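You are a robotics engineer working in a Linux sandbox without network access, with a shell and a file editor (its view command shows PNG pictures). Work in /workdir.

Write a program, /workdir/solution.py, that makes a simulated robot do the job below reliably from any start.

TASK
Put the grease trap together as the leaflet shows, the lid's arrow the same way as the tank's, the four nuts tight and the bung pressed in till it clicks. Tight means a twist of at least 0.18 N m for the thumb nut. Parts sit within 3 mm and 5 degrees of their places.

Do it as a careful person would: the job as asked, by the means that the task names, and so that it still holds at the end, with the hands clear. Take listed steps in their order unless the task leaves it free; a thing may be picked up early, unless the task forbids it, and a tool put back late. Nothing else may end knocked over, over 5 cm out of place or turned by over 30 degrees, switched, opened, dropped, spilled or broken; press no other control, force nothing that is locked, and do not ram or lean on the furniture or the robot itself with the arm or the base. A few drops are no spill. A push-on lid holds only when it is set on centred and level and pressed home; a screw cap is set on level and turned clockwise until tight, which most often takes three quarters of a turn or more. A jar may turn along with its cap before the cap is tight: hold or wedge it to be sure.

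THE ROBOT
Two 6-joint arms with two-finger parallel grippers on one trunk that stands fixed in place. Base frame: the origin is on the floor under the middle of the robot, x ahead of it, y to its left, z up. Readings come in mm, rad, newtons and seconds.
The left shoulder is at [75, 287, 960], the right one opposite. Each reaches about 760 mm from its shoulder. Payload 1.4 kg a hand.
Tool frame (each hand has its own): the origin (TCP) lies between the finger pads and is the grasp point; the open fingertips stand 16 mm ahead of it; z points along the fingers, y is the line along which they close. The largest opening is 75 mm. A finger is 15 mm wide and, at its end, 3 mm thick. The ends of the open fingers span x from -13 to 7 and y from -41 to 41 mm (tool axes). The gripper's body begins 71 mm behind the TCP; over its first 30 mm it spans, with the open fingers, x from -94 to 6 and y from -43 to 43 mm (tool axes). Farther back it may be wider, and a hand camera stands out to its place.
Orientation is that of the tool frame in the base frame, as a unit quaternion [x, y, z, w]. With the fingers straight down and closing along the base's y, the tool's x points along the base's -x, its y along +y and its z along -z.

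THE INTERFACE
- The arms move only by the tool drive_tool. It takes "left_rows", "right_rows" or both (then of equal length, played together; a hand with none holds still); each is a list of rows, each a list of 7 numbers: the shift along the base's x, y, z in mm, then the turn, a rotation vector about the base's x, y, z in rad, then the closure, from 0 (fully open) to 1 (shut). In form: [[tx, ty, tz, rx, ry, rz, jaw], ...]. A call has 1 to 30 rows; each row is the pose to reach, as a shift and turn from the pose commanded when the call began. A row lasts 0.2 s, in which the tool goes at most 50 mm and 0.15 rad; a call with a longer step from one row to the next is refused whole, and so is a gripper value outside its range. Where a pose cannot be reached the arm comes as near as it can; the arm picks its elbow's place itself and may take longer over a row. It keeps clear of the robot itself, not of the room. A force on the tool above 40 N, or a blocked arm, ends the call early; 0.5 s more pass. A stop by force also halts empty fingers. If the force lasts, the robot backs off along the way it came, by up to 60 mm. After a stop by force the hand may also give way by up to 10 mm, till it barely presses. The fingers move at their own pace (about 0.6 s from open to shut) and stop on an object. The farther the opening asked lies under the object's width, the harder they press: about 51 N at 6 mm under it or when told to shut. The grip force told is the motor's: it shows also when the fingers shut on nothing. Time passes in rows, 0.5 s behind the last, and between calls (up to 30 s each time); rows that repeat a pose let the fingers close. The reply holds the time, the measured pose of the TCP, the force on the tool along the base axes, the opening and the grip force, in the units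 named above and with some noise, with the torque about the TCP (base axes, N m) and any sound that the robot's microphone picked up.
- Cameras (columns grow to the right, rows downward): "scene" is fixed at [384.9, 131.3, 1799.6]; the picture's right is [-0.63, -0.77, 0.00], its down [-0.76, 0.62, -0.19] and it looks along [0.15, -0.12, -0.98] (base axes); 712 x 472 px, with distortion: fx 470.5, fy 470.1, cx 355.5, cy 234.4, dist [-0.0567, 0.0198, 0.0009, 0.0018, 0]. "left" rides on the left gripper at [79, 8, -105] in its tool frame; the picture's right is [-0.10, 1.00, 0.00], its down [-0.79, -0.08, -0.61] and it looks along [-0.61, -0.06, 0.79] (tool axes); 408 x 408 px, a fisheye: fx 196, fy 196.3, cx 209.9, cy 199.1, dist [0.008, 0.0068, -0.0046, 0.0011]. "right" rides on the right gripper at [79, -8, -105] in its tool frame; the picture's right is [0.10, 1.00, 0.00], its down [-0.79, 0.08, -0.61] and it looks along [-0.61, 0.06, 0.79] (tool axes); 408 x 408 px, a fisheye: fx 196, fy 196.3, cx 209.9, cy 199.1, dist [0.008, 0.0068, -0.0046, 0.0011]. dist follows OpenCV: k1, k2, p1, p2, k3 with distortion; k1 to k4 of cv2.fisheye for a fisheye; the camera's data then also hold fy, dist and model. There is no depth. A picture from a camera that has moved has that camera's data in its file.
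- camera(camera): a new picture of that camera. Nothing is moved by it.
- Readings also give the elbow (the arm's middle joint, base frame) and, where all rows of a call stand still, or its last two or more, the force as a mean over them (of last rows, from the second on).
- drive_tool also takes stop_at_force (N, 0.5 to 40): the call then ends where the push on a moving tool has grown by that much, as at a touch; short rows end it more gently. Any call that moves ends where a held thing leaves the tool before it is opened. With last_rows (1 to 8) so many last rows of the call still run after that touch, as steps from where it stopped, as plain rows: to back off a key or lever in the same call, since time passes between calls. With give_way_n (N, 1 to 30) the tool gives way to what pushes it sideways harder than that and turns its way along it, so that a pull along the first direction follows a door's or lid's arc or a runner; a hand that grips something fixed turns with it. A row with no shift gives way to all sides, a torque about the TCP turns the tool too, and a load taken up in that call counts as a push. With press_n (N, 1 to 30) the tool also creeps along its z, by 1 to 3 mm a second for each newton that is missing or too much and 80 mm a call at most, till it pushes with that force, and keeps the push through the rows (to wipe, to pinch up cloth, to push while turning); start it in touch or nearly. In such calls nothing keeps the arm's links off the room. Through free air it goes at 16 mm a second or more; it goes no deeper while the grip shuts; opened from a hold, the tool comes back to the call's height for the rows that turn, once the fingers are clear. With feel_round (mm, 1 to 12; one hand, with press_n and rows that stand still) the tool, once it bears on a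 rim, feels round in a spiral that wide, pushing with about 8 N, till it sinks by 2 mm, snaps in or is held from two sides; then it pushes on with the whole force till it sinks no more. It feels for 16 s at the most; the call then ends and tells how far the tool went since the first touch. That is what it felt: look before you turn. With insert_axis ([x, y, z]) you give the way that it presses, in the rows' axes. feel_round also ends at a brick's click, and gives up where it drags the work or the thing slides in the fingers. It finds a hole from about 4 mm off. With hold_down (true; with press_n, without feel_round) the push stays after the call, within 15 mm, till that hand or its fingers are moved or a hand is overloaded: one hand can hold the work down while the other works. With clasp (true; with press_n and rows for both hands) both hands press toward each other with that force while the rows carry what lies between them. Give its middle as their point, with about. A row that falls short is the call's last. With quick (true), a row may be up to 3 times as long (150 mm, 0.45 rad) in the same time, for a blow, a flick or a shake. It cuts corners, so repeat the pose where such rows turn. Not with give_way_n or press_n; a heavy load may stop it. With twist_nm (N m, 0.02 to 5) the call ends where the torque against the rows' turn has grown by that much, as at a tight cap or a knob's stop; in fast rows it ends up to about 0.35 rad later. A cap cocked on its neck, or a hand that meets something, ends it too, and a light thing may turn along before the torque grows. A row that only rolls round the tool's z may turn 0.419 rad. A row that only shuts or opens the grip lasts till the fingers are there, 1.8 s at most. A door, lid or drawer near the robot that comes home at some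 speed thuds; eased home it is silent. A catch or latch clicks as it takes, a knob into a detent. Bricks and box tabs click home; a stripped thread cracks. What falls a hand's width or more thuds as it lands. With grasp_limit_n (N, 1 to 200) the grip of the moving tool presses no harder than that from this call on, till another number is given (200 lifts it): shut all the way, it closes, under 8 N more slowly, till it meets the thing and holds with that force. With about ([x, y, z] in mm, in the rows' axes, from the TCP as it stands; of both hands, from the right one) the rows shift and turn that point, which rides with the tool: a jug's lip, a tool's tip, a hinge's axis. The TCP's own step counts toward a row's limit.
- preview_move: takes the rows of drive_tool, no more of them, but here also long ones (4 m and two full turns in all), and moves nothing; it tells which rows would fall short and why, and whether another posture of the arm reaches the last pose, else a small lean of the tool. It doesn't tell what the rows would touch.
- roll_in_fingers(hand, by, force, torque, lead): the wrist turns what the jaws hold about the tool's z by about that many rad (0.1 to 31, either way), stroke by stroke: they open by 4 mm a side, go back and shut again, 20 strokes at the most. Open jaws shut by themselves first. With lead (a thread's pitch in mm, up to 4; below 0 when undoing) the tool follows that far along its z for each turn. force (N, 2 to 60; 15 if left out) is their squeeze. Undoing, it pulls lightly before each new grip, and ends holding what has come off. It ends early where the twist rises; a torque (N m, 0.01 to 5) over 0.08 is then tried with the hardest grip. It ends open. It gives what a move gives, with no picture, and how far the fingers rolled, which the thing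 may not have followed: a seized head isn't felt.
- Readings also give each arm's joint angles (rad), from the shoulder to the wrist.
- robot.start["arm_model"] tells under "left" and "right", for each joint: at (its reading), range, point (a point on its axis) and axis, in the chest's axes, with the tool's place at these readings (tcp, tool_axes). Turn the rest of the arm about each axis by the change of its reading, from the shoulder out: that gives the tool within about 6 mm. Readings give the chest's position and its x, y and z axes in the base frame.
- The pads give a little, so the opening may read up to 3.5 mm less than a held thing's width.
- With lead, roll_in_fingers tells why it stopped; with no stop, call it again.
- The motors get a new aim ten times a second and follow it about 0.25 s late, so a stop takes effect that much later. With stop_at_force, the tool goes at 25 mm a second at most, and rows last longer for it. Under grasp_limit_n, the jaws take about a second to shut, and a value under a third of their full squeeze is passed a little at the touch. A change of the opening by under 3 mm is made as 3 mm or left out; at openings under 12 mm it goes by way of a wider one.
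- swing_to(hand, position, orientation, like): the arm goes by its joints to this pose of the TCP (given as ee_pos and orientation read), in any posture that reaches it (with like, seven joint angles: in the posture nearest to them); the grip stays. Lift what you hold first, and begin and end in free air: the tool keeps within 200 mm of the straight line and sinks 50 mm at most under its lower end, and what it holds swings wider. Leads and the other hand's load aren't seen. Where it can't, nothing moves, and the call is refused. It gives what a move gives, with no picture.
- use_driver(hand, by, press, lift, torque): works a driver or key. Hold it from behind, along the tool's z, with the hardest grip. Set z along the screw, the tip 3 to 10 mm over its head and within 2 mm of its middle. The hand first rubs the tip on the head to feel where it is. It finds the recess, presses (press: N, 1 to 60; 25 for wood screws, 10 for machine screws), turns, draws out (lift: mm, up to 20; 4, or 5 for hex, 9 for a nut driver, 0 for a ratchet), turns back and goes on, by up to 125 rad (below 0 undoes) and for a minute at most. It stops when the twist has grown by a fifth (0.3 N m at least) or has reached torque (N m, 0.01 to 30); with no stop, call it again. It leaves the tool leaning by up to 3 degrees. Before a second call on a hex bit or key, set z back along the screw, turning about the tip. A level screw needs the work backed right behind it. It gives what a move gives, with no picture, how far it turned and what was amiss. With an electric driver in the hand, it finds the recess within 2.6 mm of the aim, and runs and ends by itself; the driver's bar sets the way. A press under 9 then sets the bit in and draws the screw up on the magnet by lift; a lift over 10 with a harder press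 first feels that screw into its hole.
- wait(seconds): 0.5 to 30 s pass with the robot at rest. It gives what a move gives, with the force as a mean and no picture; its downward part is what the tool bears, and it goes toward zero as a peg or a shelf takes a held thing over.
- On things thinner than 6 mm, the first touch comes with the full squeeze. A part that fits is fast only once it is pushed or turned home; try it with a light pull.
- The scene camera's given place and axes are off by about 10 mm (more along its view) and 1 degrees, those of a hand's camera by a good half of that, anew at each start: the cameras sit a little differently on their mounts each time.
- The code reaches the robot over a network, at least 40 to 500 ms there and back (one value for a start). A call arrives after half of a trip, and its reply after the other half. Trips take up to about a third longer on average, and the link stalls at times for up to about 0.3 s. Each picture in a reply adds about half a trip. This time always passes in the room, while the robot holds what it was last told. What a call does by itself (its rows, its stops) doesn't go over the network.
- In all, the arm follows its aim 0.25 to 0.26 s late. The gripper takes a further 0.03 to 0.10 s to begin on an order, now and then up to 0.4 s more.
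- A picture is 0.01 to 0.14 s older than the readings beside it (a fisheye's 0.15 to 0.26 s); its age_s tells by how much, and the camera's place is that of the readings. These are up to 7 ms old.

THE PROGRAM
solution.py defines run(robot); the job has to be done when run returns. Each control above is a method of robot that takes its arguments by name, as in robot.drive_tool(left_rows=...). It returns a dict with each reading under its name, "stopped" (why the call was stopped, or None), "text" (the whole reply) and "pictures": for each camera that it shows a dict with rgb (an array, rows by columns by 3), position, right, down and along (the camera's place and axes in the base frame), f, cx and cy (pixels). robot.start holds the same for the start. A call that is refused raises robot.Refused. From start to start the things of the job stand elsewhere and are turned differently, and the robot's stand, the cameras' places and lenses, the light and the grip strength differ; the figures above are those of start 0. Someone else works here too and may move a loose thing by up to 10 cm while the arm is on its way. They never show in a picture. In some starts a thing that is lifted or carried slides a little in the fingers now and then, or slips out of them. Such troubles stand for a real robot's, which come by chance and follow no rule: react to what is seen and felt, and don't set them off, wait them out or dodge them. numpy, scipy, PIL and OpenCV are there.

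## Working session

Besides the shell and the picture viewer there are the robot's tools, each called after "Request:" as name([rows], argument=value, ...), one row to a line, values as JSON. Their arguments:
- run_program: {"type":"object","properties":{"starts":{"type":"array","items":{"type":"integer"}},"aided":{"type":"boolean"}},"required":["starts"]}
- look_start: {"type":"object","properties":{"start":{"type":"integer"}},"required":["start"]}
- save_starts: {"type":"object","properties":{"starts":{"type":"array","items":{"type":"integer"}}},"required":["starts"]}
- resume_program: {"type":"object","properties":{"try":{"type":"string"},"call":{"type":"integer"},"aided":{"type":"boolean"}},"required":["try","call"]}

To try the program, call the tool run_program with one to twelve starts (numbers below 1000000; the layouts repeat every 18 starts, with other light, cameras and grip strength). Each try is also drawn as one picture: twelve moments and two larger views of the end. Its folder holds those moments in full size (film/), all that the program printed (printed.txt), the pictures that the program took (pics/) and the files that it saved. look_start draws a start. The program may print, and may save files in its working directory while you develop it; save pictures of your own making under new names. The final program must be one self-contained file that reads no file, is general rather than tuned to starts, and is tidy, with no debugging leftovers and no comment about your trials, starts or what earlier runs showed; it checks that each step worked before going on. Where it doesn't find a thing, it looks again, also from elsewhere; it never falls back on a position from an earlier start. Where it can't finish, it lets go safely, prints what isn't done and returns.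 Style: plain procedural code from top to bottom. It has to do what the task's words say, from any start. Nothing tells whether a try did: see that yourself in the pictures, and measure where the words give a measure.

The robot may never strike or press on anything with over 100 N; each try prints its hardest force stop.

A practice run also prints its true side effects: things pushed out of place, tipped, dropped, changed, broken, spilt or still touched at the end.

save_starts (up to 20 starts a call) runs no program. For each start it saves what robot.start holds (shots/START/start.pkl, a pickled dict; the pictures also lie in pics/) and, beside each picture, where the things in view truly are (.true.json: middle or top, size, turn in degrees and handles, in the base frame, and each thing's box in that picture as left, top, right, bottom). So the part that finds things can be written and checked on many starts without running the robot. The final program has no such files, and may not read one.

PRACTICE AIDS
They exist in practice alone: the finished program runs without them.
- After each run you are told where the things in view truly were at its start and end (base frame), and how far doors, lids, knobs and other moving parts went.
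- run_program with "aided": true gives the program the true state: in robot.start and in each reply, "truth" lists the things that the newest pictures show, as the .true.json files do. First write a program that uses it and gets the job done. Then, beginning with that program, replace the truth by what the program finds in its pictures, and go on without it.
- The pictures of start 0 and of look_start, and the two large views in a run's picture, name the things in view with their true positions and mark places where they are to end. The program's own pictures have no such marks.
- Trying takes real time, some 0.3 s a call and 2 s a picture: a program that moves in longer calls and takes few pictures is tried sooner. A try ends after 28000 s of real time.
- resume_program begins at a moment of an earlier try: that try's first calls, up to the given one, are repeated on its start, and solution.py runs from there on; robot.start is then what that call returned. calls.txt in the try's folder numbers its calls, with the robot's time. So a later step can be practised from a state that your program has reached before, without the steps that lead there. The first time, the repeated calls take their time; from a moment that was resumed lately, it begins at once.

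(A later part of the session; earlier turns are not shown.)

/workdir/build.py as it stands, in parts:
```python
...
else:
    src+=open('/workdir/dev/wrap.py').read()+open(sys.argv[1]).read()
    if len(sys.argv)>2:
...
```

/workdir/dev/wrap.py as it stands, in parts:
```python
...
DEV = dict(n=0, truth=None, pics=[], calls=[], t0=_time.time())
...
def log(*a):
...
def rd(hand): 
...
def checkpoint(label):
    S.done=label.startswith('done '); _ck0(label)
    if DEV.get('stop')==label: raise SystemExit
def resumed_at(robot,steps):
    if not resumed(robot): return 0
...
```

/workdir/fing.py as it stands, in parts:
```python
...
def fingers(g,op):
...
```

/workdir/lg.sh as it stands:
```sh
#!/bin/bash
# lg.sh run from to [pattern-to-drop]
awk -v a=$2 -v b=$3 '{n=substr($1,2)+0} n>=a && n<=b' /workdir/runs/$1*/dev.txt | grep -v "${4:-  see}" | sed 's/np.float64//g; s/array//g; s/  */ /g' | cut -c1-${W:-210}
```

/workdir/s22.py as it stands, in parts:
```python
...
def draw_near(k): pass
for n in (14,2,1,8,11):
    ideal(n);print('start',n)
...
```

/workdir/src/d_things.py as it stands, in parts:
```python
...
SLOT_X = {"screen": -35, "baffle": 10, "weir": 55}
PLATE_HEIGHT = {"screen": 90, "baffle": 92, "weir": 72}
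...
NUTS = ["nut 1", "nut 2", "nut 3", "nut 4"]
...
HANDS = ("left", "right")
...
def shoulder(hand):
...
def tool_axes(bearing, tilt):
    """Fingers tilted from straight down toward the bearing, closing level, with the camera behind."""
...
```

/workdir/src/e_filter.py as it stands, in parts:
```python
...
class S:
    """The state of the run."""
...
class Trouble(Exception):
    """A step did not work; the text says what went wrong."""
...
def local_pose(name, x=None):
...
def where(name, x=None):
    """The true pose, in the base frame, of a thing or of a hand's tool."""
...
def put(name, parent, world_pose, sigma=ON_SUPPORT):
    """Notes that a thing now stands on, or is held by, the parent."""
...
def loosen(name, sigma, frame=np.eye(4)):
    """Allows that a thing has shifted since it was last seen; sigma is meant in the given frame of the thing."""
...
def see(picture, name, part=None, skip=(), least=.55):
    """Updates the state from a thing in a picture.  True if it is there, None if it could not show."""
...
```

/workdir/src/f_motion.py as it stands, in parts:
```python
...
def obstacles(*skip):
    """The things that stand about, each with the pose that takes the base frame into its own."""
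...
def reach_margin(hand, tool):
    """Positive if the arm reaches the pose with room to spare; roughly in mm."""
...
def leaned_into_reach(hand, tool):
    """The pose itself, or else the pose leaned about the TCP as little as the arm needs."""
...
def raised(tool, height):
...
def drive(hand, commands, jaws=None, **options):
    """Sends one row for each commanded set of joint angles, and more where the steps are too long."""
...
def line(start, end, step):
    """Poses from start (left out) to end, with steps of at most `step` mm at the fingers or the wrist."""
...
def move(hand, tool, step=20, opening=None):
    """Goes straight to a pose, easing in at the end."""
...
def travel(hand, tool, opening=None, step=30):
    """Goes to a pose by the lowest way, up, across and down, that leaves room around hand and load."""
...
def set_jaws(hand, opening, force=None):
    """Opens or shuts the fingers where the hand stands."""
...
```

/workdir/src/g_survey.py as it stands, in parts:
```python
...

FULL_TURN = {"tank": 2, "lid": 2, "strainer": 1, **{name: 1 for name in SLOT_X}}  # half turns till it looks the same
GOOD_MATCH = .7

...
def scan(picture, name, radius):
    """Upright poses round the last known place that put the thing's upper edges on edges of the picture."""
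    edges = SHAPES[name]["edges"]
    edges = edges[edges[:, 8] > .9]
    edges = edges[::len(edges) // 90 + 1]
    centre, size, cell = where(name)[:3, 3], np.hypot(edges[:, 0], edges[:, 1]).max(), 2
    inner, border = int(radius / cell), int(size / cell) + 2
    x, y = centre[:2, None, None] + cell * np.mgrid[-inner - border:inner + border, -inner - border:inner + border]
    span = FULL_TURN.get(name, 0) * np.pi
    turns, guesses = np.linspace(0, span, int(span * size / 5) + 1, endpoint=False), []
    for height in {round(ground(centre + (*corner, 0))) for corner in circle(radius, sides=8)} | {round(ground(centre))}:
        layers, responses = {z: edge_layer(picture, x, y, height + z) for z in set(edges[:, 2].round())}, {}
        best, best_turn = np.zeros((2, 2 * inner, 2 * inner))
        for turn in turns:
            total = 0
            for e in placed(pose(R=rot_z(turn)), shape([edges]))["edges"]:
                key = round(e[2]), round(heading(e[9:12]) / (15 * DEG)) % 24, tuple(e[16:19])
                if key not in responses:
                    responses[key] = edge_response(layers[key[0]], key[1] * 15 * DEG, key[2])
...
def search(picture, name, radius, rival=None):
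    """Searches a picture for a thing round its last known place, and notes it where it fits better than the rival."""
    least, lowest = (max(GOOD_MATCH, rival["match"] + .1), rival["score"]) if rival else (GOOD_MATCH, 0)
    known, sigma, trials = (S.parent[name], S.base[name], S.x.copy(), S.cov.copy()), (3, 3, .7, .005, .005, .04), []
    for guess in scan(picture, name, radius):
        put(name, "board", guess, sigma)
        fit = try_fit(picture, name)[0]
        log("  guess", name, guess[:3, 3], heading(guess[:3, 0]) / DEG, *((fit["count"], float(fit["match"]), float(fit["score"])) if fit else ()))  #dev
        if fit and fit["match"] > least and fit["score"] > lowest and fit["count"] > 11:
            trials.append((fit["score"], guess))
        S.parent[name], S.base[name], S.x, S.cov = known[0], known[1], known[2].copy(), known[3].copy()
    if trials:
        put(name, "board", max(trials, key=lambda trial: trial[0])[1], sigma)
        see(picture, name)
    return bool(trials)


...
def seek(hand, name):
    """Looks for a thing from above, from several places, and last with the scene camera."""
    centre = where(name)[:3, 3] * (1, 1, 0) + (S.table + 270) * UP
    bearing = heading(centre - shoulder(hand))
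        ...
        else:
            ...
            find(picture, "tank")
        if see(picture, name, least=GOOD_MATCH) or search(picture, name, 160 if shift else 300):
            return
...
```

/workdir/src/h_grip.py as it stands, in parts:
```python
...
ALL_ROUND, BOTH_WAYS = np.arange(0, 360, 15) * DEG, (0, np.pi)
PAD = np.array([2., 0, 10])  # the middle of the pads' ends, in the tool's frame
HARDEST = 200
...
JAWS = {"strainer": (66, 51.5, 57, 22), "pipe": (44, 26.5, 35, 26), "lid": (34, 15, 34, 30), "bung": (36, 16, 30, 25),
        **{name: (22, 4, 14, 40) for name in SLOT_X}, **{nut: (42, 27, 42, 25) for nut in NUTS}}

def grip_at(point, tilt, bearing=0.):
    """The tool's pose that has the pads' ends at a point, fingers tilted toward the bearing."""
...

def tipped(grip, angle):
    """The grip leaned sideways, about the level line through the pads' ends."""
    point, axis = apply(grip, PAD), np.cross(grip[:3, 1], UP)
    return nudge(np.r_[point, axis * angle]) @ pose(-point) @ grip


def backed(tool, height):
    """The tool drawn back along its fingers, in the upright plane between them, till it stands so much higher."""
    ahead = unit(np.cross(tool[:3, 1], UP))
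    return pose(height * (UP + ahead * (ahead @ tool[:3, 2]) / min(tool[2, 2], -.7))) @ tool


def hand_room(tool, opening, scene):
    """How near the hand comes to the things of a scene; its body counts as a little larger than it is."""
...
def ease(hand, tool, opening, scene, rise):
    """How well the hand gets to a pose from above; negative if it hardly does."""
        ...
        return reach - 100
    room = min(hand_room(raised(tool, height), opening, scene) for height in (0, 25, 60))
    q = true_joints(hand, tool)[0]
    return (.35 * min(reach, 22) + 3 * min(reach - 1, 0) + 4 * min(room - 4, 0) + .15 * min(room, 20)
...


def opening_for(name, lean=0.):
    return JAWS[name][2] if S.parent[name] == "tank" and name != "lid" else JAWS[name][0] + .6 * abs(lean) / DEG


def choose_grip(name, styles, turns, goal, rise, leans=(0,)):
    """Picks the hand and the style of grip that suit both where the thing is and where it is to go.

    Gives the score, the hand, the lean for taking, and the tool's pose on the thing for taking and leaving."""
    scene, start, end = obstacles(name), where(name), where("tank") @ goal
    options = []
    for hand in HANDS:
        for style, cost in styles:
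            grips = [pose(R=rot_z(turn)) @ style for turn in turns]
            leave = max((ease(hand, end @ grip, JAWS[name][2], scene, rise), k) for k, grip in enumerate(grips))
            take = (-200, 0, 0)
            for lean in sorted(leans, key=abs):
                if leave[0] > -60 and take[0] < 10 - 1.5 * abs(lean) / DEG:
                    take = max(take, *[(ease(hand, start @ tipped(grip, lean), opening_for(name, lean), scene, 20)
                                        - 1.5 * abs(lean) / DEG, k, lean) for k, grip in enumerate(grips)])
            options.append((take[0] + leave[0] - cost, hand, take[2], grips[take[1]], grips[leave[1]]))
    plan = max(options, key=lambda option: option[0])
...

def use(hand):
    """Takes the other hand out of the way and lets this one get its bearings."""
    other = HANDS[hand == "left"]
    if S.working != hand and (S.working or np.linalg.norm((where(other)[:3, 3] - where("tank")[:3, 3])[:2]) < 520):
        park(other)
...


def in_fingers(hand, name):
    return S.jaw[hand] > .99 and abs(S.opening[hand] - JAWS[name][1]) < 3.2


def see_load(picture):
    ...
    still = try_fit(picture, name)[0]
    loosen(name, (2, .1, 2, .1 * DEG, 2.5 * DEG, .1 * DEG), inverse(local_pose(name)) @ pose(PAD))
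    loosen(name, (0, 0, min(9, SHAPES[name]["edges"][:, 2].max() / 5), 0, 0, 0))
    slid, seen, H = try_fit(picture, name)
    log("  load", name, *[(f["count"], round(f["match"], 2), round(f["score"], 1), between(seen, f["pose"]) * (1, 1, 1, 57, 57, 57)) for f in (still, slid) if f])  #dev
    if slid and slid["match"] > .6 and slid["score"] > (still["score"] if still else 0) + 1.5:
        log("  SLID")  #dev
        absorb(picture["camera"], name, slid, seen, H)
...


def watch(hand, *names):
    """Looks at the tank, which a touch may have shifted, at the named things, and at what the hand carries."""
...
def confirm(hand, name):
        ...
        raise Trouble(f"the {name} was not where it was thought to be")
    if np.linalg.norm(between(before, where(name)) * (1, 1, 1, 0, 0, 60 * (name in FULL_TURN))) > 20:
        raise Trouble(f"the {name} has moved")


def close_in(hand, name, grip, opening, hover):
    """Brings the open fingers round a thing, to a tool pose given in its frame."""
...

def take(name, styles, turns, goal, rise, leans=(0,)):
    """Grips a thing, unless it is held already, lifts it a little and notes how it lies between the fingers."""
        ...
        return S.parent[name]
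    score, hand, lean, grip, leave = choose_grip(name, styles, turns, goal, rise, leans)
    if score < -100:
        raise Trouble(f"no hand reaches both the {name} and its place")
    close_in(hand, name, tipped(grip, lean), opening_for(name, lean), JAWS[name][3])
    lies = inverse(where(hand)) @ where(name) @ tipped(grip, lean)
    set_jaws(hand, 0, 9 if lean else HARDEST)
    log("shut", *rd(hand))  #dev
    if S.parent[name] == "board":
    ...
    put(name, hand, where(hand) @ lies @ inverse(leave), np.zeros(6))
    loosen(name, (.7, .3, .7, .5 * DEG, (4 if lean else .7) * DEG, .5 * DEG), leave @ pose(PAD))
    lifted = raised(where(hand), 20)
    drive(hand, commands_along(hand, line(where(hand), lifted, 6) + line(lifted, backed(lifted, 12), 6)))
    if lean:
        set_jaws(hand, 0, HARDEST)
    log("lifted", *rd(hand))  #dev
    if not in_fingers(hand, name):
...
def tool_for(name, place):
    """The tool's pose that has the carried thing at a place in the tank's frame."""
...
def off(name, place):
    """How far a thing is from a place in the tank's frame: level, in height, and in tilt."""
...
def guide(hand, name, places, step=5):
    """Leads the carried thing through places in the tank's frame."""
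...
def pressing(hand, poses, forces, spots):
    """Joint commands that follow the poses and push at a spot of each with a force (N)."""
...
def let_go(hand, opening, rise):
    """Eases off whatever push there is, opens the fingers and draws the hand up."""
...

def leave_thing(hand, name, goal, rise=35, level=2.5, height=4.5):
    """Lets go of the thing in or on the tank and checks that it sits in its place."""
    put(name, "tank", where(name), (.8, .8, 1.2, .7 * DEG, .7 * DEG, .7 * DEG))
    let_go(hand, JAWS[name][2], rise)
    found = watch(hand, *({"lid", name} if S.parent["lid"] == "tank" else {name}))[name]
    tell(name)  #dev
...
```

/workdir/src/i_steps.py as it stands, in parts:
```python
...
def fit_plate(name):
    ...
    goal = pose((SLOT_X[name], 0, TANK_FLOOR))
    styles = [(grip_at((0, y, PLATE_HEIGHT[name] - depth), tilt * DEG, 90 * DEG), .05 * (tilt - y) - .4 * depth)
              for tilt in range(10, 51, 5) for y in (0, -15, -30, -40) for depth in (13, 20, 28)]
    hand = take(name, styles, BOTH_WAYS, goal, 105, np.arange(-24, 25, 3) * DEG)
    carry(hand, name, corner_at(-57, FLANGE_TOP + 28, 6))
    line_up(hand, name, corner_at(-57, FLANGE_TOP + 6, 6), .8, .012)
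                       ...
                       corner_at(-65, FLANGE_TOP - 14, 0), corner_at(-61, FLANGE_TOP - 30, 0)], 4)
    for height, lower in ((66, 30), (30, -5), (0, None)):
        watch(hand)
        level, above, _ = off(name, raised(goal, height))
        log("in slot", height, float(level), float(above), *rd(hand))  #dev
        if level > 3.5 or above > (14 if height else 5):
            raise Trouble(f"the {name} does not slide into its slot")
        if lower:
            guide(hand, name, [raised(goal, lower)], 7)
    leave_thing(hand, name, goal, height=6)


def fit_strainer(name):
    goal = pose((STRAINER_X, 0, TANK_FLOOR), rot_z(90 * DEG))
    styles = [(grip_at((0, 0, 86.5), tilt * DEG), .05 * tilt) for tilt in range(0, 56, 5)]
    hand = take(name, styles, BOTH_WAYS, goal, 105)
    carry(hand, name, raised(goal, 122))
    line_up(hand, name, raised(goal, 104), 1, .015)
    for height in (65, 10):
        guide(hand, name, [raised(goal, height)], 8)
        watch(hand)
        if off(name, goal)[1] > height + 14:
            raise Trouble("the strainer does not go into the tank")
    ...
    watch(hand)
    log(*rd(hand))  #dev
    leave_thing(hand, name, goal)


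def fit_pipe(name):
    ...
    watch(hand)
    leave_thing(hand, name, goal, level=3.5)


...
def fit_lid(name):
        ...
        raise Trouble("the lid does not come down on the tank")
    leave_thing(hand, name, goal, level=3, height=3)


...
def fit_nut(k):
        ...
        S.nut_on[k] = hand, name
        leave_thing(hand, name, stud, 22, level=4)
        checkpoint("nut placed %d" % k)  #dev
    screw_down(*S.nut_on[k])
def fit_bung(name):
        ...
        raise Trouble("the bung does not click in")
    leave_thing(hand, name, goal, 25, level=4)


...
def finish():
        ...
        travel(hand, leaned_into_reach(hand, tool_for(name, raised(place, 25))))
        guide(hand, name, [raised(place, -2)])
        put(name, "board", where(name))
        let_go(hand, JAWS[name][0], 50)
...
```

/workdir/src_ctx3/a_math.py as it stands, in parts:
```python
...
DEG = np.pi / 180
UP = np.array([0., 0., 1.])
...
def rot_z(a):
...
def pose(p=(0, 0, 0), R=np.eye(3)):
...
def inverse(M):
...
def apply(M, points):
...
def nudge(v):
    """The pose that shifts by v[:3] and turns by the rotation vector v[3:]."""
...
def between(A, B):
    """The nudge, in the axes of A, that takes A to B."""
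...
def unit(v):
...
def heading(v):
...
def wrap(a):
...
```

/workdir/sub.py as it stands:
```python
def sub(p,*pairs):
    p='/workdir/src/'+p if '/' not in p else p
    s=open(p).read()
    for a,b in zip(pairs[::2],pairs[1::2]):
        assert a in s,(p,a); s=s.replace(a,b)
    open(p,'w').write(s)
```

```bash
cd /workdir && cat > e1.py <<'EOF'
from sub import sub
sub('h_grip.py',
'''**{name: (22, 4, 14, 40) for name in SLOT_X}''','''**{name: (22, 2.9, 14, 36) for name in SLOT_X}''',
'''def tipped(grip, angle):
    """The grip leaned sideways, about the level line through the pads' ends."""
    point, axis = apply(grip, PAD), np.cross(grip[:3, 1], UP)
    return nudge(np.r_[point, axis * angle]) @ pose(-point) @ grip
''','''def skewed(grip, angle):
    """The grip with the wrist swung aside: leaned as far as a rack lets a plate follow, the rest turned."""
    point, axis, lean = apply(grip, PAD), np.cross(grip[:3, 1], UP), np.clip(angle, -4 * DEG, 4 * DEG)
    return pose(point, rot_z(angle - lean)) @ nudge(np.r_[0, 0, 0, axis * lean]) @ pose(-point) @ grip
''',
'''    """The tool drawn back along its fingers, in the upright plane between them, till it stands so much higher."""
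    ahead = unit(np.cross(tool[:3, 1], UP))
    return pose(height * (UP + ahead * (ahead @ tool[:3, 2]) / min(tool[2, 2], -.7))) @ tool
''','''    """The tool drawn up and back, in the upright plane between its fingers."""
    ahead = unit(np.cross(tool[:3, 1], UP))
    return pose(height * (UP - ahead * np.clip(ahead @ tool[:3, 2], -.5, .5))) @ tool
''',
'''    room = min(hand_room(raised(tool, height), opening, scene) for height in (0, 25, 60))
''','''    room = min(hand_room(M, opening, scene) for M in (tool, backed(tool, 15), backed(tool, 36), raised(tool, 30)))
''',
'''def opening_for(name, lean=0.):
    return JAWS[name][2] if S.parent[name] == "tank" and name != "lid" else JAWS[name][0] + .6 * abs(lean) / DEG


def choose_grip(name, styles, turns, goal, rise, leans=(0,)):
    """Picks the hand and the style of grip that suit both where the thing is and where it is to go.

    Gives the score, the hand, the lean for taking, and the tool's pose on the thing for taking and leaving."""
    scene, start, end = obstacles(name), where(name), where("tank") @ goal
    options = []
    for hand in HANDS:
        for style, cost in styles:
            grips = [pose(R=rot_z(turn)) @ style for turn in turns]
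            leave = max((ease(hand, end @ grip, JAWS[name][2], scene, rise), k) for k, grip in enumerate(grips))
            take = (-200, 0, 0)
            for lean in sorted(leans, key=abs):
                if leave[0] > -60 and take[0] < 10 - 1.5 * abs(lean) / DEG:
                    take = max(take, *[(ease(hand, start @ tipped(grip, lean), opening_for(name, lean), scene, 20)
                                        - 1.5 * abs(lean) / DEG, k, lean) for k, grip in enumerate(grips)])
''','''def opening_for(name):
    return JAWS[name][2 if S.parent[name] == "tank" and name != "lid" else 0]


def stop_short(name, tool, scene):
    """How far above its place a plate must be left to slide on, for the hand to keep clear of the tank."""
    heights = range(0, 60, 3) if name in SLOT_X else [0]
    return next((h for h in heights if hand_room(raised(tool, h), JAWS[name][2], scene) > 4), heights[-1])


def leaving_ease(hand, name, tool, scene, rise):
    short = stop_short(name, tool, scene) if reach_margin(hand, tool) > -10 else 0
    return ease(hand, raised(tool, short), JAWS[name][2], scene, rise - short) - .25 * short


def choose_grip(name, styles, turns, goal, rise, skews=(0,)):
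    """Picks the hand and the style of grip that suit both where the thing is and where it is to go.

    Gives the score, the hand, the skew for taking, and the tool's pose on the thing for taking and leaving."""
    scene, start, end = obstacles(name), where(name), where("tank") @ goal
    options = []
    for hand in HANDS:
        for style, cost in styles:
            grips = [pose(R=rot_z(turn)) @ style for turn in turns]
            leave = max((leaving_ease(hand, name, end @ grip, scene, rise), k) for k, grip in enumerate(grips))
            take = (-200, 0, 0)
            for skew in sorted(skews, key=abs):
                strain = abs(skew) / DEG + max(abs(skew) / DEG - 8, 0)
                if leave[0] > -60 and take[0] < 10 - strain:
                    take = max(take, *[(ease(hand, start @ skewed(grip, skew), opening_for(name), scene, 20) - strain, k, skew)
                                       for k, grip in enumerate(grips)])
''',
'''    return S.jaw[hand] > .99 and abs(S.opening[hand] - JAWS[name][1]) < 3.2
''','''    return S.jaw[hand] > .99 and abs(S.opening[hand] - JAWS[name][1]) < min(3.2, .6 * JAWS[name][1])
''',
'''    loosen(name, (2, .1, 2, .1 * DEG, 2.5 * DEG, .1 * DEG), inverse(local_pose(name)) @ pose(PAD))
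''','''    if name not in SLOT_X:
        loosen(name, (2, .1, 2, .1 * DEG, 2.5 * DEG, .1 * DEG), inverse(local_pose(name)) @ pose(PAD))
''',
'''    if slid and slid["match"] > .6 and slid["score"] > (still["score"] if still else 0) + 1.5:
''','''    gain = slid["score"] - (still["score"] if still else 0) if slid and slid["match"] > .6 else 0
    if gain > 2 and np.linalg.norm(between(seen, slid["pose"]) * (1, 1, 1, 60, 60, 60)) > 1.5:
''',
'''    use(hand)
    travel(hand, leaned_into_reach(hand, raised(backed(where(name) @ grip, hover), 30)), opening)
''','''    use(hand)
    loosen(name, (1, 1, 0, 0, 2 * DEG * (name in SLOT_X), .5 * DEG))
    travel(hand, leaned_into_reach(hand, raised(backed(where(name) @ grip, hover), 30)), opening)
''',
'''def take(name, styles, turns, goal, rise, leans=(0,)):''','''def take(name, styles, turns, goal, rise, skews=(0,)):''',
'''    score, hand, lean, grip, leave = choose_grip(name, styles, turns, goal, rise, leans)
''','''    score, hand, skew, grip, leave = choose_grip(name, styles, turns, goal, rise, skews)
''',
'''    close_in(hand, name, tipped(grip, lean), opening_for(name, lean), JAWS[name][3])
    lies = inverse(where(hand)) @ where(name) @ tipped(grip, lean)
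    set_jaws(hand, 0, 9 if lean else HARDEST)
''','''    close_in(hand, name, skewed(grip, skew), opening_for(name), JAWS[name][3])
    lies = inverse(where(hand)) @ where(name) @ skewed(grip, skew)
    set_jaws(hand, 0, HARDEST)
''',
'''(4 if lean else .7) * DEG''','''.7 * DEG''',
'''line(lifted, backed(lifted, 12), 6)))
    if lean:
        set_jaws(hand, 0, HARDEST)
''','''line(lifted, backed(lifted, 15), 6)))
''',
'''def leave_thing(hand, name, goal, rise=35, level=2.5, height=4.5):
    """Lets go of the thing in or on the tank and checks that it sits in its place."""
    put(name, "tank", where(name), (.8, .8, 1.2, .7 * DEG, .7 * DEG, .7 * DEG))
    let_go(hand, JAWS[name][2], rise)
    found''','''def leave_thing(hand, name, rise=35):
    """Lets go of the thing in or on the tank."""
    put(name, "tank", where(name), (.8, .8, 1.2, .7 * DEG, .7 * DEG, .7 * DEG))
    let_go(hand, JAWS[name][2], rise)


def look_down_on(hand, spot, turn=0.):
    """Takes the empty hand to a spot in the tank's frame, with its camera looking at the tank."""
    spot = apply(where("tank"), spot)
    travel(hand, leaned_into_reach(hand, pose(spot, tool_axes(heading(spot - shoulder(hand)) + turn, 20 * DEG))))


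def check_seat(hand, name, goal, level=2.5, height=4.5):
    """Makes sure that a thing that was let go sits in its place."""
    found''',
)
sub('i_steps.py',
'''    styles = [(grip_at((0, y, PLATE_HEIGHT[name] - depth), tilt * DEG, 90 * DEG), .05 * (tilt - y) - .4 * depth)
              for tilt in range(10, 51, 5) for y in (0, -15, -30, -40) for depth in (13, 20, 28)]
    hand = take(name, styles, BOTH_WAYS, goal, 105, np.arange(-24, 25, 3) * DEG)
''','''    styles = [(grip_at((0, y, PLATE_HEIGHT[name] - depth), tilt * DEG, 90 * DEG), .05 * (tilt - y) - .5 * depth)
              for y in (0, -15, -30, -42, -51) for tilt in range(15, 46 - y // 2, 5) for depth in (15, 21)]
    hand = take(name, styles, BOTH_WAYS, goal, 105, np.arange(-16, 17, 2) * DEG)
''',
'''    for height, lower in ((66, 30), (30, -5), (0, None)):
        watch(hand)
        level, above, _ = off(name, raised(goal, height))
        log("in slot", height, float(level), float(above), *rd(hand))  #dev
        if level > 3.5 or above > (14 if height else 5):
            raise Trouble(f"the {name} does not slide into its slot")
        if lower:
            guide(hand, name, [raised(goal, lower)], 7)
    leave_thing(hand, name, goal, height=6)
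''','''    watch(hand)
    corners = apply(inverse(where("tank") @ goal) @ where(name), [(0, -60, 0), (0, 60, 0)])
    log("in slot", corners.ravel(), *rd(hand))  #dev
    if abs(corners[:, 0]).max() > 3.3 or corners[:, 2].max() > 80:
        raise Trouble(f"the {name} does not enter its slot")
    short = stop_short(name, tool_for(name, goal), obstacles(name))
    for force in (0, 2, 4, 6):
        poses = line(where(hand), raised(where(hand), short - off(name, goal)[1]), 7)
        drive(hand, pressing(hand, poses, [-force * UP] * len(poses), [apply(tool, PAD) for tool in poses]))
        watch(hand)
        log("down", short, force, np.array(off(name, goal)), *rd(hand))  #dev
        if off(name, goal)[1] < short + 5:
            break
    else:
        raise Trouble(f"the {name} does not slide down its slot")
    leave_thing(hand, name)
    put(name, "tank", where("tank") @ goal, (.5, .7, 3 + short / 3, .5 * DEG, .5 * DEG, .4 * DEG))
    look_down_on(hand, (SLOT_X[name] - 45, -30, 200))
    check_seat(hand, name, goal)
''',
'''    log(*rd(hand))  #dev
    leave_thing(hand, name, goal)
''','''    log(*rd(hand))  #dev
    leave_thing(hand, name)
    check_seat(hand, name, goal)
''',
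'''    leave_thing(hand, name, goal, level=3.5)
''','''    leave_thing(hand, name)
    check_seat(hand, name, goal, level=3.5)
''',
'''    leave_thing(hand, name, goal, level=3, height=3)
''','''    leave_thing(hand, name)
    check_seat(hand, name, goal, level=3, height=3)
''',
'''        leave_thing(hand, name, stud, 22, level=4)
''','''        leave_thing(hand, name, 22)
        check_seat(hand, name, stud, level=4)
''',
'''    leave_thing(hand, name, goal, 25, level=4)
''','''    leave_thing(hand, name, 25)
    check_seat(hand, name, goal, level=4)
''',
'''        guide(hand, name, [raised(place, -2)])
''','''        move(hand, leaned_into_reach(hand, tool_for(name, raised(place, -2))), 5)
''')
sub('g_survey.py',
'''FULL_TURN = {"tank": 2, "lid": 2, "strainer": 1, **{name: 1 for name in SLOT_X}}  # half turns till it looks the same
''','''ROUND = ["pipe", "bung", *NUTS]
''',
'''    span = FULL_TURN.get(name, 0) * np.pi
    turns, guesses = np.linspace(0, span, int(span * size / 5) + 1, endpoint=False), []
''','''    turns = heading(where(name)[:3, 0]) + (np.zeros(1) if name in ROUND else np.arange(-90 * DEG, 90 * DEG, 5 / size))
    guesses = []
''',
'''    for guess in scan(picture, name, radius):
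''','''    for guess in [] if name in SLOT_X else scan(picture, name, radius):
''',
'''        if see(picture, name, least=GOOD_MATCH) or''','''        if see(picture, name, least=GOOD_MATCH - .1 * (name in SLOT_X)) or''')
sub('h_grip.py','''60 * (name in FULL_TURN)''','''60 * (name not in ROUND)''')
EOF
python3 e1.py && grep -n "FULL_TURN\|tipped\|lean" src/*.py | grep -v leaned_into && sed -i 's/for n in (14,2,1,8,11)/for n in (14,2,1,8,11,6)/' s22.py && python3 s22.py
```

```text
src/f_motion.py:55:    """The pose itself, or else the pose leaned about the TCP as little as the arm needs."""
src/f_motion.py:58:        leaned = pose(tool[:3, 3], nudge(np.r_[0, 0, 0, across * degrees * DEG])[:3, :3] @ tool[:3, :3])
src/f_motion.py:59:        if reach_margin(hand, leaned) >= -4:
src/f_motion.py:60:            return leaned
src/h_grip.py:24:    """The grip with the wrist swung aside: leaned as far as a rack lets a plate follow, the rest turned."""
src/h_grip.py:25:    point, axis, lean = apply(grip, PAD), np.cross(grip[:3, 1], UP), np.clip(angle, -4 * DEG, 4 * DEG)
src/h_grip.py:26:    return pose(point, rot_z(angle - lean)) @ nudge(np.r_[0, 0, 0, axis * lean]) @ pose(-point) @ grip
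start 14
plan screen -5.00 left -8.00 [  0. -51.  69.] 70.00 leave reach/room [62, 95] -0.80
     reach 11 9 room 4.0 t=1.8
plan baffle 17.07 left -4.00 [  0. -15.  71.] 35.00 leave reach/room [161, 112] 9.60
     reach 18 9 room 11.2 t=3.3
plan weir -2.43 left 0.00 [  0. -51.  57.] 55.00 leave reach/room [126, 126] -1.00
     reach 10 5 room 4.1 t=3.3
plan strainer -0.87 left 0.00 [ 0.  0. 86.] 25.00 leave reach/room [167, 107] -0.10
     reach 37 31 room 20.3 t=0.1
plan pipe -0.24 left 0.00 [ 0.  0. 72.] 55.00 leave reach/room [167, 167] 1.40
     reach 69 65 room 37.0 t=2.4
plan lid 18.01 left 0.00 [ 0.  0. 16.] 0.00 leave reach/room [39, 19] 14.00
     reach 180 158 room 10.0 t=0.3
start 2
plan screen 0.14 left -6.00 [  0. -51.  69.] 70.00 leave reach/room [48, 89] -0.80
     reach 20 17 room 4.4 t=2.0
plan baffle 20.86 left -4.00 [ 0.  0. 71.] 35.00 leave reach/room [160, 112] 19.10
     reach 22 13 room 11.2 t=3.2
plan weir 1.78 left 0.00 [  0. -51.  57.] 55.00 leave reach/room [130, 130] -1.00
     reach 26 20 room 4.1 t=3.4
plan strainer -0.39 left 0.00 [ 0.  0. 86.] 20.00 leave reach/room [151, 89] -0.10
     reach 29 22 room 24.7 t=0.1
plan pipe 6.40 left 0.00 [ 0.  0. 66.] 35.00 leave reach/room [108, 66] 5.40
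     reach 4 -2 room 37.0 t=2.4
plan lid 18.15 left 0.00 [ 0.  0. 16.] 0.00 leave reach/room [44, 23] 14.00
     reach 176 155 room 10.0 t=0.3
start 1
plan screen 7.66 left 0.00 [  0. -51.  69.] 65.00 leave reach/room [39, 89] -1.10
     reach 19 15 room 7.7 t=2.2
plan baffle 25.38 left 0.00 [ 0.  0. 71.] 35.00 leave reach/room [173, 123] 19.10
     reach 27 18 room 10.4 t=3.1
plan weir 5.02 left 0.00 [  0. -51.  51.] 40.00 leave reach/room [181, 147] -0.50
     reach 22 15 room 5.8 t=4.2
plan strainer 1.21 left 0.00 [ 0.  0. 86.] 15.00 leave reach/room [137, 71] 0.20
     reach 29 22 room 32.4 t=0.1
plan pipe 12.98 left 0.00 [ 0.  0. 66.] 35.00 leave reach/room [114, 72] 5.40
     reach 26 20 room 37.0 t=2.8
plan lid 18.01 left 0.00 [ 0.  0. 16.] 0.00 leave reach/room [53, 30] 14.00
     reach 172 151 room 10.0 t=0.3
start 8
plan screen 9.55 left 0.00 [  0. -51.  69.] 65.00 leave reach/room [51, 95] -1.10
     reach 39 35 room 7.7 t=2.2
plan baffle 24.86 left 0.00 [ 0.  0. 71.] 35.00 leave reach/room [150, 103] 19.10
     reach 20 12 room 10.4 t=3.1
plan weir 6.02 left 0.00 [  0. -51.  51.] 40.00 leave reach/room [184, 141] -0.50
     reach 27 20 room 5.8 t=3.9
plan strainer 1.20 left 0.00 [ 0.  0. 86.] 15.00 leave reach/room [97, 47] 0.20
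     reach 27 20 room 32.4 t=0.1
plan pipe 12.95 left 0.00 [ 0.  0. 66.] 35.00 leave reach/room [77, 37] 5.40
     reach 33 27 room 37.0 t=2.3
plan lid 17.19 left 0.00 [ 0.  0. 16.] 5.00 leave reach/room [35, 22] 13.60
     reach 129 123 room 9.6 t=0.3
start 11
plan screen 28.98 right 0.00 [ 0.  0. 69.] 30.00 leave reach/room [75, 35] 21.10
     reach 170 158 room 25.5 t=3.5
plan baffle 29.67 right 0.00 [ 0.  0. 71.] 20.00 leave reach/room [66, 24] 21.90
     reach 120 107 room 27.3 t=4.7
plan weir 29.80 right 0.00 [ 0.  0. 51.] 15.00 leave reach/room [76, 37] 16.30
     reach 109 99 room 26.8 t=5.5
plan strainer -5.02 right 0.00 [ 0.  0. 86.] 35.00 leave reach/room [61, 19] -0.30
     reach 72 72 room 37.0 t=0.1
plan pipe 17.47 right 0.00 [ 0.  0. 60.] 10.00 leave reach/room [68, 21] 7.10
     reach 160 167 room 37.0 t=4.6
plan lid 15.31 left 0.00 [ 0.  0. 16.] 25.00 leave reach/room [37, 25] 12.30
     reach 127 135 room 8.3 t=0.4
start 6
plan screen 19.06 right 0.00 [  0. -15.  69.] 40.00 leave reach/room [39, 5] 7.20
     reach 131 121 room 7.3 t=2.3
plan baffle 21.78 right 0.00 [  0. -15.  71.] 35.00 leave reach/room [47, 10] 9.60
     reach 100 90 room 10.4 t=2.9
plan weir 21.81 right 0.00 [  0. -15.  57.] 30.00 leave reach/room [54, 18] 8.80
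     reach 88 79 room 8.8 t=4.2
plan strainer -12.74 right 0.00 [ 0.  0. 86.] 55.00 leave reach/room [51, 20] -1.30
     reach 35 35 room 9.3 t=0.1
plan pipe -1.98 right 0.00 [ 0.  0. 72.] 55.00 leave reach/room [85, 52] 1.40
     reach 66 74 room 37.0 t=2.1
plan lid -199.56 right 0.00 [ 0.  0. 16.] 60.00 leave reach/room [20, 12] 7.40Traceback (most recent call last):
  File "/workdir/s22.py", line 13, in <module>
    try: f(a)
         ~^^^
  File "/workdir/src/i_steps.py", line 184, in fit_lid
    hand = take(name, styles, (0,), goal, 30)
  File "/workdir/src/h_grip.py", line 191, in take
    raise Trouble(f"no hand reaches both the {name} and its place")
Trouble: no hand reaches both the lid and its place
```

```bash
cd /workdir && python3 - <<'EOF'
from sub import sub
sub('i_steps.py','''    styles = [(grip_at((0, y, PLATE_HEIGHT[name] - depth), tilt * DEG, 90 * DEG), .05 * (tilt - y) - .5 * depth)
''','''    styles = [(grip_at((0, y, PLATE_HEIGHT[name] - depth), tilt * DEG, 90 * DEG),
               .05 * (tilt - y) + .45 * max(tilt - 50, 0) - .5 * depth)
''')
sub('dev/wrap.py','''    if DEV.get('stop')==label: raise SystemExit
''','''    DEV['nt']=DEV.get('nt',0)+label.startswith('trouble')
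    if DEV.get('stop')==label or DEV['nt']>=DEV.get('troubles',99): raise SystemExit
''')
EOF
echo "DEV['troubles']=3" > dev/full.py; python3 s22.py 2>&1 | grep -A1 "screen\|weir" | head -24; python3 build.py dev/full.py
```

```text
plan screen -13.44 left -8.00 [  0. -51.  69.] 65.00 leave reach/room [74, 110] -1.10
     reach 3 -1 room 5.9 t=2.1
--
plan weir -2.99 left -2.00 [  0. -51.  51.] 50.00 leave reach/room [142, 142] -1.20
     reach 10 4 room 3.9 t=4.1
--
plan screen -7.66 left -8.00 [  0. -51.  69.] 65.00 leave reach/room [60, 108] -1.10
     reach 19 15 room 5.9 t=2.1
--
plan weir 1.47 left -2.00 [  0. -51.  51.] 50.00 leave reach/room [147, 147] -1.20
     reach 24 19 room 3.9 t=3.7
--
plan screen 0.91 left 0.00 [  0. -51.  69.] 65.00 leave reach/room [39, 89] -1.10
     reach 19 15 room 7.7 t=2.5
--
plan weir 5.02 left 0.00 [  0. -51.  51.] 40.00 leave reach/room [181, 147] -0.50
     reach 22 15 room 5.8 t=4.5
--
plan screen 5.86 left 0.00 [  0. -51.  69.] 55.00 leave reach/room [84, 136] -1.10
     reach 17 11 room 8.7 t=2.6
--
plan weir 6.02 left 0.00 [  0. -51.  51.] 40.00 leave reach/room [184, 141] -0.50
     reach 27 20 room 5.8 t=4.7
--
```

Request:
run_program(starts=[14,6], aided=true)

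```text
start 14: the program ran to its end; ended at 105 s after 82 calls; force stops 0; side effects: gt screen is still touched; gt screen does not stay where it was left; picture: runs/029_start14/film.png
truly, at the start (base frame, mm): grease trap tank middle [472.0, 393.0, 818.0], turned -37.0 degrees; perforated screen middle [719.0, 240.0, 797.0], turned -37.0 degrees; arched baffle middle [638.0, 299.0, 798.0], turned -37.0 degrees; low weir middle [679.0, 270.0, 788.0], turned -37.0 degrees; crumb strainer middle [575.0, 171.0, 798.0], turned 53.0 degrees; outlet pipe middle [663.0, 106.0, 792.0], turned -37.0 degrees; trap lid middle [236.0, 516.0, 768.0], turned 53.0 degrees; thumb nut middle [284.0, 350.0, 761.0], turned -37.0 degrees; thumb nut middle [332.0, 314.0, 761.0], turned -37.0 degrees; thumb nut middle [380.0, 278.0, 761.0], turned -37.0 degrees; thumb nut middle [428.0, 242.0, 761.0], turned -37.0 degrees; inspection bung middle [476.0, 207.0, 765.0], turned -37.0 degrees; white parts board middle [447.0, 360.0, 754.0], turned -37.0 degrees
truly, at the end (base frame, mm): grease trap tank middle [464.0, 388.0, 818.0], turned -38.0 degrees; perforated screen middle [437.0, 408.0, 902.0], turned -37.0 degrees; arched baffle middle [629.0, 290.0, 798.0], turned -38.0 degrees; low weir middle [668.0, 259.0, 788.0], turned -38.0 degrees; crumb strainer middle [561.0, 163.0, 798.0], turned 52.0 degrees; outlet pipe middle [648.0, 96.0, 792.0], turned -38.0 degrees; trap lid middle [232.0, 516.0, 768.0], turned 52.0 degrees; thumb nut middle [275.0, 349.0, 761.0], turned -38.0 degrees; thumb nut middle [322.0, 312.0, 761.0], turned -38.0 degrees; thumb nut middle [369.0, 275.0, 761.0], turned -38.0 degrees; thumb nut middle [417.0, 238.0, 761.0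], turned -38.0 degrees; inspection bung middle [464.0, 201.0, 765.0], turned -38.0 degrees; white parts board middle [438.0, 355.0, 754.0], turned -38.0 degrees; grease trap leaflet middle [646.0, 622.0, 873.0], turned -40.0 degrees
screen: the fingers do not get round the screen
screen: the screen does not enter its slot
screen: the screen does not enter its slot
EXC SystemExit()

start 6: the program ran to its end; ended at 322 s after 209 calls; force stops 0; side effects: gt basket is still touched; picture: runs/029_start6/film.png
truly, at the start (base frame, mm): grease trap tank middle [584.0, -67.0, 818.0], turned -95.0 degrees; perforated screen middle [583.0, -358.0, 797.0], turned -95.0 degrees; arched baffle middle [592.0, -258.0, 798.0], turned -95.0 degrees; low weir middle [588.0, -308.0, 788.0], turned -95.0 degrees; crumb strainer middle [449.0, -271.0, 798.0], turned -5.0 degrees; outlet pipe middle [440.0, -381.0, 792.0], turned -95.0 degrees; trap lid middle [564.0, 198.0, 768.0], turned -5.0 degrees; thumb nut middle [448.0, 70.0, 761.0], turned -95.0 degrees; thumb nut middle [443.0, 10.0, 761.0], turned -95.0 degrees; thumb nut middle [438.0, -50.0, 761.0], turned -95.0 degrees; thumb nut middle [433.0, -109.0, 761.0], turned -95.0 degrees; inspection bung middle [428.0, -169.0, 765.0], turned -95.0 degrees; white parts board middle [542.0, -63.0, 754.0], turned -95.0 degrees
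truly, at the end (base frame, mm): grease trap tank middle [547.0, -54.0, 818.0], turned -74.0 degrees; perforated screen middle [538.0, -20.0, 815.0], turned -74.0 degrees; arched baffle middle [551.0, -63.0, 816.0], turned -74.0 degrees; low weir middle [563.0, -107.0, 806.0], turned -74.0 degrees; crumb strainer middle [449.0, -289.0, 831.0], turned -4.0 degrees; outlet pipe middle [440.0, -381.0, 792.0], turned -95.0 degrees; trap lid middle [564.0, 198.0, 768.0], turned -5.0 degrees; thumb nut middle [448.0, 70.0, 761.0], turned -95.0 degrees; thumb nut middle [443.0, 10.0, 761.0], turned -95.0 degrees; thumb nut middle [438.0, -50.0, 761.0], turned -95.0 degrees; thumb nut middle [433.0, -109.0, 761.0], turned -95.0 degrees; inspection bung middle [427.0, -169.0, 765.0], turned -95.0 degrees; white parts board middle [542.0, -63.0, 754.0], turned -95.0 degrees
weir: the weir does not enter its slot
strainer: the strainer is not in the fingers
strainer: the strainer is not in the fingers
EXC SystemExit()
```

```bash
cd /workdir && ./lg.sh 029_start14 0 400 "xxxx" | head -150
```

```text
[0] see left left True [-12. -0.7 7.3 0.2 -0.4 -0.3]
[0] see right right True [-3.4 -3.5 -2.5 -0.6 -0.1 0.3]
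[0] see scene board True [ 2.8 0.4 1.8 -0.4 0.5 -2.2]
[0] == done finding the kit t=0 real=3
[0] far 0 402.05
[0] == done bringing the tank within reach t=0 real=3
[0] plan screen -12.18 left -8.00 [ 0. -51. 69.] 65.00 leave reach/room [67, 96] -1.10
[2] see left board True 798 0.85 [ -6.5 16.4 -12.9 -1.6 2.7 -1.5]
[2] see left board True 85 0.89 [-0.1 -0.2 0. -0. 0. -0. ]
[2] see left tank True 365 0.85 [-0.3 0.1 -0.1 -0. -0. 0.1]
[2] see left strainer True 74 0.79 [-0.2 -0.1 -0.4 -0. 0.1 0.5]
[2] see left pipe True 16 0.75 [ 0.5 1. 0.1 -0. -0. 0. ]
[2] see left lid True 61 0.89 [ 0.5 -0.2 0.1 -0. 0. 0.2]
[2] see left bung True 24 0.80 [ 1.1 0.4 0. -0. 0. 0. ]
[2] see left screen True 24 0.89 [-0.1 0.1 0. -0. -0. 0. ]
[2] see left baffle True 26 0.91 [ 0.3 -0.5 -0.1 -0. 0. -0.1]
[2] see left weir True 21 0.91 [ 0.6 0.9 0.1 0. -0. 0. ]
[2] see left nut 1 True 19 0.89 [ 0.2 0.8 -0.1 0. -0. -0. ]
[2] see left nut 2 True 20 0.90 [ 0.5 0.8 -0.1 0. -0. 0. ]
[2] see left nut 3 True 21 0.91 [ 0.6 0.6 -0. 0. -0. 0. ]
[2] see left nut 4 True 20 0.77 [ 0.5 0.3 -0. 0. 0. -0. ]
[2] see left left True 115 0.87 [-0.1 -0. -0.3 -0.1 -0.2 -0.2]
[2] see left tank True 363 0.85 [ 0. -0. 0. -0. -0. -0.]
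[4] crept 1.88
[6] see left board True 651 0.85 [ 3.1 -0.7 9.8 0.2 0.3 0.1]
[6] see left board True 67 0.90 [ 0. 0.3 -0.1 0. 0. 0. ]
[6] see left tank True 287 0.86 [-0.4 -0.4 -0.1 -0.1 0. 0.1]
[6] see left strainer True 82 0.75 [ 0. 0.2 -0.2 -0.1 0.1 -0.2]
[6] see left pipe True 22 0.79 [ 0. -1.1 0.2 0. -0. -0. ]
[6] see left lid None [0. 0. 0. 0. 0. 0.]
[6] see left bung True 28 0.79 [-0.5 -0.4 -0. 0. -0. -0. ]
[6] see left screen True 24 0.88 [-0.5 -0.3 -0.1 0. 0. -0.1]
[6] see left baffle True 34 0.91 [ 0.5 0.4 -0. -0. 0. 0. ]
[6] see left weir True 27 0.91 [-0.8 -1.4 -0. 0. 0. -0.4]
[6] see left nut 1 None [0. 0. 0. 0. 0. 0.]
[6] see left nut 2 True 15 0.91 [-0.1 -0.5 0.1 -0. 0. 0. ]
[6] see left nut 3 True 27 0.89 [-0.1 -0.5 0.1 -0. 0. 0. ]
[6] see left nut 4 True 26 0.87 [ 0. -0.2 -0. -0. -0. -0. ]
[6] see left left True 115 0.87 [-0.1 0. -0.1 0.1 -0.1 0.1]
[6] see left tank True 287 0.87 [-0.1 -0.1 0.1 -0.1 0. 0. ]
[8] crept 2.10
[10] see left board True 29 0.86 [ 3. -2.4 -1.2 -0.2 -0.6 0. ]
[10] see left tank True 23 0.80 [-0.2 -1.1 -0.4 0.1 -0.1 0. ]
[10] see left screen True 82 0.83 [ 1.6 0.3 -0.3 -0.3 0.6 0.1]
[12] crept 1.96
[14] see left board True 30 0.91 [ 0.7 0. 0. 0. -0.2 0.1]
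[14] see left tank None [0. 0. 0. 0. 0. 0.]
[14] see left screen True 74 0.83 [ 0.4 -0.2 0.6 0. -0.2 0.1]
[18] truth screen [289.3 26.5 0. ] yaw 0.00 tilt 0 | belief [292.3 23.5 -0.1] yaw -0.1 tilt 0.5
[20] see left board True 35 0.89 [-0.2 0.5 0.3 0. -0. 0.1]
[20] see left tank None [0. 0. 0. 0. 0. 0.]
[20] see left screen True 102 0.81 [-0.4 0.3 -0.4 0.1 -0.1 0.6]
[25] see left board True 38 0.84 [ 0.2 -0.5 -0.6 -0.1 0.1 -0. ]
[25] see left tank None [0. 0. 0. 0. 0. 0.]
[25] see left screen True 104 0.79 [ 2.4 0. -0.6 0. -0.1 -0.6]
[29] closed in [8.7 1.8 2.6 0.2 0.1 0.5]
[29] TROUBLE screen the fingers do not get round the screen
[29] == trouble screen t=39 real=26
[31] plan screen -25.46 left -12.00 [ 0. -51. 69.] 65.00 leave reach/room [90, 110] -1.10
[33] crept 1.63
[35] see left board True 29 0.88 [-0.4 0.1 0.4 0. 0.1 0. ]
[35] see left tank False 37 0.58 [0. 0. 0. 0. 0. 0.]
[35] see left screen True 63 0.86 [ 0. 0. -0.3 -0. -0.4 -0.1]
[37] see left board True 26 0.91 [-0.1 0. 0. -0. 0. -0. ]
[37] see left tank None [0. 0. 0. 0. 0. 0.]
[37] see left screen True 34 0.87 [0.3 0. 0.4 0. 0.1 0.1]
[39] truth screen [289.3 26.5 0. ] yaw 0.00 tilt 0 | belief [291.8 24. 0.2] yaw -0.4 tilt 0.1
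[41] see left board True 30 0.89 [ 0.1 0.1 -0. 0. -0. 0. ]
[41] see left tank None [0. 0. 0. 0. 0. 0.]
[41] see left screen None [0. 0. 0. 0. 0. 0.]
[44] see left board True 29 0.91 [ 0.1 0. 0. 0. -0. -0. ]
[44] see left tank None [0. 0. 0. 0. 0. 0.]
[44] see left screen None [0. 0. 0. 0. 0. 0.]
[44] closed in [ 1.3 -0.3 0.6 0.1 -0. -0. ]
[45] shut F [ 1.1 -2.2 -0.8] T [-14. 30. 89.] open 4.00 grip 54.10 lag [ -4. -14.5 -11.2 -12.7 -16.5 -11.9]
[46] lifted F [11.3 -2.4 -8.8] T [ 9. 12. 93.] open 3.40 grip 53.90 lag [ 18.6 -58.4 -24.5 82. 4.5 -41.7]
[47] see left board True 28 0.91 [ 0.5 0.3 0.1 0.1 -0.2 0. ]
[47] see left screen None [0. 0. 0. 0. 0. 0.]
[47] load screen
[47] truth screen [285.7 26.2 0. ] yaw 0.00 tilt 6 | belief [292.1 24.8 2.5] yaw -5.7 tilt 5.7
[47] == took screen t=61 real=42
[49] see left board True 25 0.86 [-4.4 -2.1 -3.2 -0.3 0.8 -0.2]
[49] see left tank True 516 0.85 [ 3.2 -4.2 3.3 0.2 -0.5 -0.8]
[50] see left tank True 520 0.85 [ 0.1 -0.1 0.1 0.1 -0. -0.2]
[50] load screen (94, (0.8), (21.6), ([ 0.4, -0.4, -0.6, -0.3, -0.3, 0.5])) (108, (0.82), (24.3), ([ 0.5, -0.3, -10.9, -0.2, -0.3, 0.5]))
[50] SLID
[50] truth screen [-37.2 -1.1 129. ] yaw 1.00 tilt 4 | belief [-37.4 3.4 129.5] yaw 1.2 tilt 5.2
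[52] see left tank True 511 0.84 [ 0.1 0.2 0. 0. 0.1 -0.2]
[52] load screen (107, (0.81), (25.0), ([ 0.1, -0. , 0.5, -0.2, 0. , 0. ])) (106, (0.82), (26.2), ([ 0.1, -0.1, 1. , -0.2, 0. , 0. ]))
[52] truth screen [-39.5 -8. 122. ] yaw 0.00 tilt 4 | belief [-38.8 -3.3 122.3] yaw 0.1 tilt 5.4
[57] see left tank True 517 0.84 [-0.4 0.1 -0.3 0. 0.1 -0.1]
[57] load screen (107, (0.8), (23.4), ([ 0.1, -0. , 0.5, -0.2, 0.1, -0. ])) (106, (0.8), (24.2), ([ 0.1, -0.1, 0.8, -0.2, 0.1, -0. ]))
[57] truth screen [-35.7 -6.3 125. ] yaw 0.00 tilt 3 | belief [-36.3 -2.1 124.6] yaw -0.0 tilt 5.9
[62] see left tank True 519 0.85 [ 0.8 -0.2 0.1 0. -0.1 -0.1]
[62] load screen (107, (0.79), (21.0), ([ 0.2, -0.1, 0.9, -0.3, 0. , 0. ])) (105, (0.81), (24.4), ([ 0.2, -0.2, 1.6, -0.2, 0. , 0. ]))
[62] SLID
[62] truth screen [-34.9 -5.7 127. ] yaw 0.00 tilt 3 | belief [-35.1 -1.4 128.1] yaw -0.1 tilt 5.8
[64] see left tank True 523 0.82 [-0.1 -1.1 -2.3 -0.3 0.3 -0.4]
[64] load screen (70, (0.81), (15.2), ([ 0.3, -0.1, -0.1, -0.1, 0.1, -0.2])) (70, (0.81), (15.1), ([ 0.3, -0. , -1.2, -0.1, 0.1, -0.2]))
[64] truth screen [-35.3 2.9 95. ] yaw 1.00 tilt 6 | belief [-35.8 7.4 96.3] yaw 1.3 tilt 2.7
[64] in slot [ 1.7 -50.8 75.9 -1.2 69.1 80.7] F [-0.4 1.5 2.7] T [ 6. -6. -12.] open 2.50 grip 53.90 lag [ -0.3 18.1 10.9 38.6 -30.9 6.8]
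[64] TROUBLE screen the screen does not enter its slot
[64] == trouble screen t=84 real=65
[67] see left board True 20 0.79 [-0.3 -0.1 -0.2 -0. 0.1 -0. ]
[67] see left tank True 491 0.85 [-1.7 -0.6 0.2 0. 0.2 0. ]
[68] see left tank True 492 0.86 [-0.3 -0.4 0.2 0. -0. 0. ]
[68] load screen (104, (0.82), (25.3), ([ 0.1, -0.3, -0.5, -0.2, -0. , 0. ])) (104, (0.82), (25.7), ([ 0.1, -0.3, 1.7, -0.3, 0. , 0. ]))
[68] truth screen [-32.7 -5.2 144. ] yaw -1.00 tilt 3 | belief [-32.9 -1.2 145.6] yaw -0.5 tilt 5.5
[70] see left tank True 514 0.83 [ 1.2 0.8 0.4 0.1 -0.1 0. ]
[70] load screen (96, (0.81), (22.7), ([ 0.1, -0.1, -0.1, -0.1, 0. , -0. ])) (97, (0.82), (23.6), ([ 0.1, 0.2, -3.5, 0. , 0. , -0. ]))
[70] truth screen [-38. -8.2 116. ] yaw -1.00 tilt 4 | belief [-38.8 -3.9 117.4] yaw -0.4 tilt 5.2
[75] see left tank True 516 0.83 [ 0.3 -0.5 -0.3 -0. 0. -0.1]
[75] load screen (108, (0.81), (17.7), ([ 0.1, -0.3, -2.2, 0. , -0. , -0. ])) (108, (0.81), (26.6), ([ 0.1, 0.1, -3. , -0. , 0. , -0. ]))
[75] SLID
[75] truth screen [-35.9 -7.7 120. ] yaw -1.00 tilt 3 | belief [-36.4 -3.2 118.8] yaw -0.5 tilt 5.7
[80] see left tank True 518 0.85 [-0.2 -0. -0.1 -0. 0. -0. ]
[80] load screen (110, (0.76), (22.9), ([ 0.1, 0. , 0.1, -0. , 0.1, -0. ])) (104, (0.8), (23.8), ([ 0. , -0.2, 3.2, -0.2, 0.1, 0. ]))
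[80] truth screen [-34.9 -5.7 127. ] yaw 0.00 tilt 2 | belief [-34.8 -1.6 126. ] yaw -0.1 tilt 6.2
[82] see left tank True 533 0.82 [ 0.6 -1.1 -1.2 -0.2 0.1 -0.3]
[82] load screen (86, (0.81), (18.9), ([-0.2, -0. , -0.2, -0.1, 0. , 0.2])) (84, (0.83), (19.2), ([-0.2, 0.2, -7.7, 0. , -0. , 0.2]))
[82] truth screen [-33.6 -0.9 105. ] yaw 1.00 tilt 8 | belief [-33. 4.9 104.4] yaw 0.8 tilt 2.9
[82] in slot [ 4. -53. 83.8 2.2 66.9 89.2] F [-5.4 -4.2 9.8] T [-29. 33. 12.] open 2.50 grip 54.00 lag [-11.5 40.9 25.2 4.7 -37.5 5.2]
[82] TROUBLE screen the screen does not enter its slot
[82] == trouble screen t=104 real=84
[82] EXC Traceback (most recent call last):
 File "solution.py", line 1806, in attempt
 step(argument)
 ~~~~^^^^^^^^^^
 File "solution.py", line 1547, in fit_plate
 raise Trouble(f"the {name} does not enter its slot")
<run_path>.Trouble: the screen does not enter its slot

During handling of the above exception, another exception occurred:

Traceback (most recent call last):
 File "solution.py", line 1909, in run
 try: main(robot)
 ~~~~^^^^^^^
 File "solution.py", line 1842, in run
 while steps and attempt(*steps[0]):
 ~~~~~~~^^^^^^^^^^^
 File "solution.py", line 1921, in attempt
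 S.step=what; r=_att0(what,*a)
 ~~~~~^^^^^^^^^
 File "solution.py", line 1812, in attempt
 checkpoint("trouble " + what) #dev
 ~~~~~~~~~~^^^^^^^^^^^^^^^^^^^
 File "solution.py", line 1928, in checkpoint
 if DEV.get('stop')==label or DEV['nt']>=DEV.get('troubles',99): raise SystemExit
 ^^^^^^^^^^^^^^^^
```

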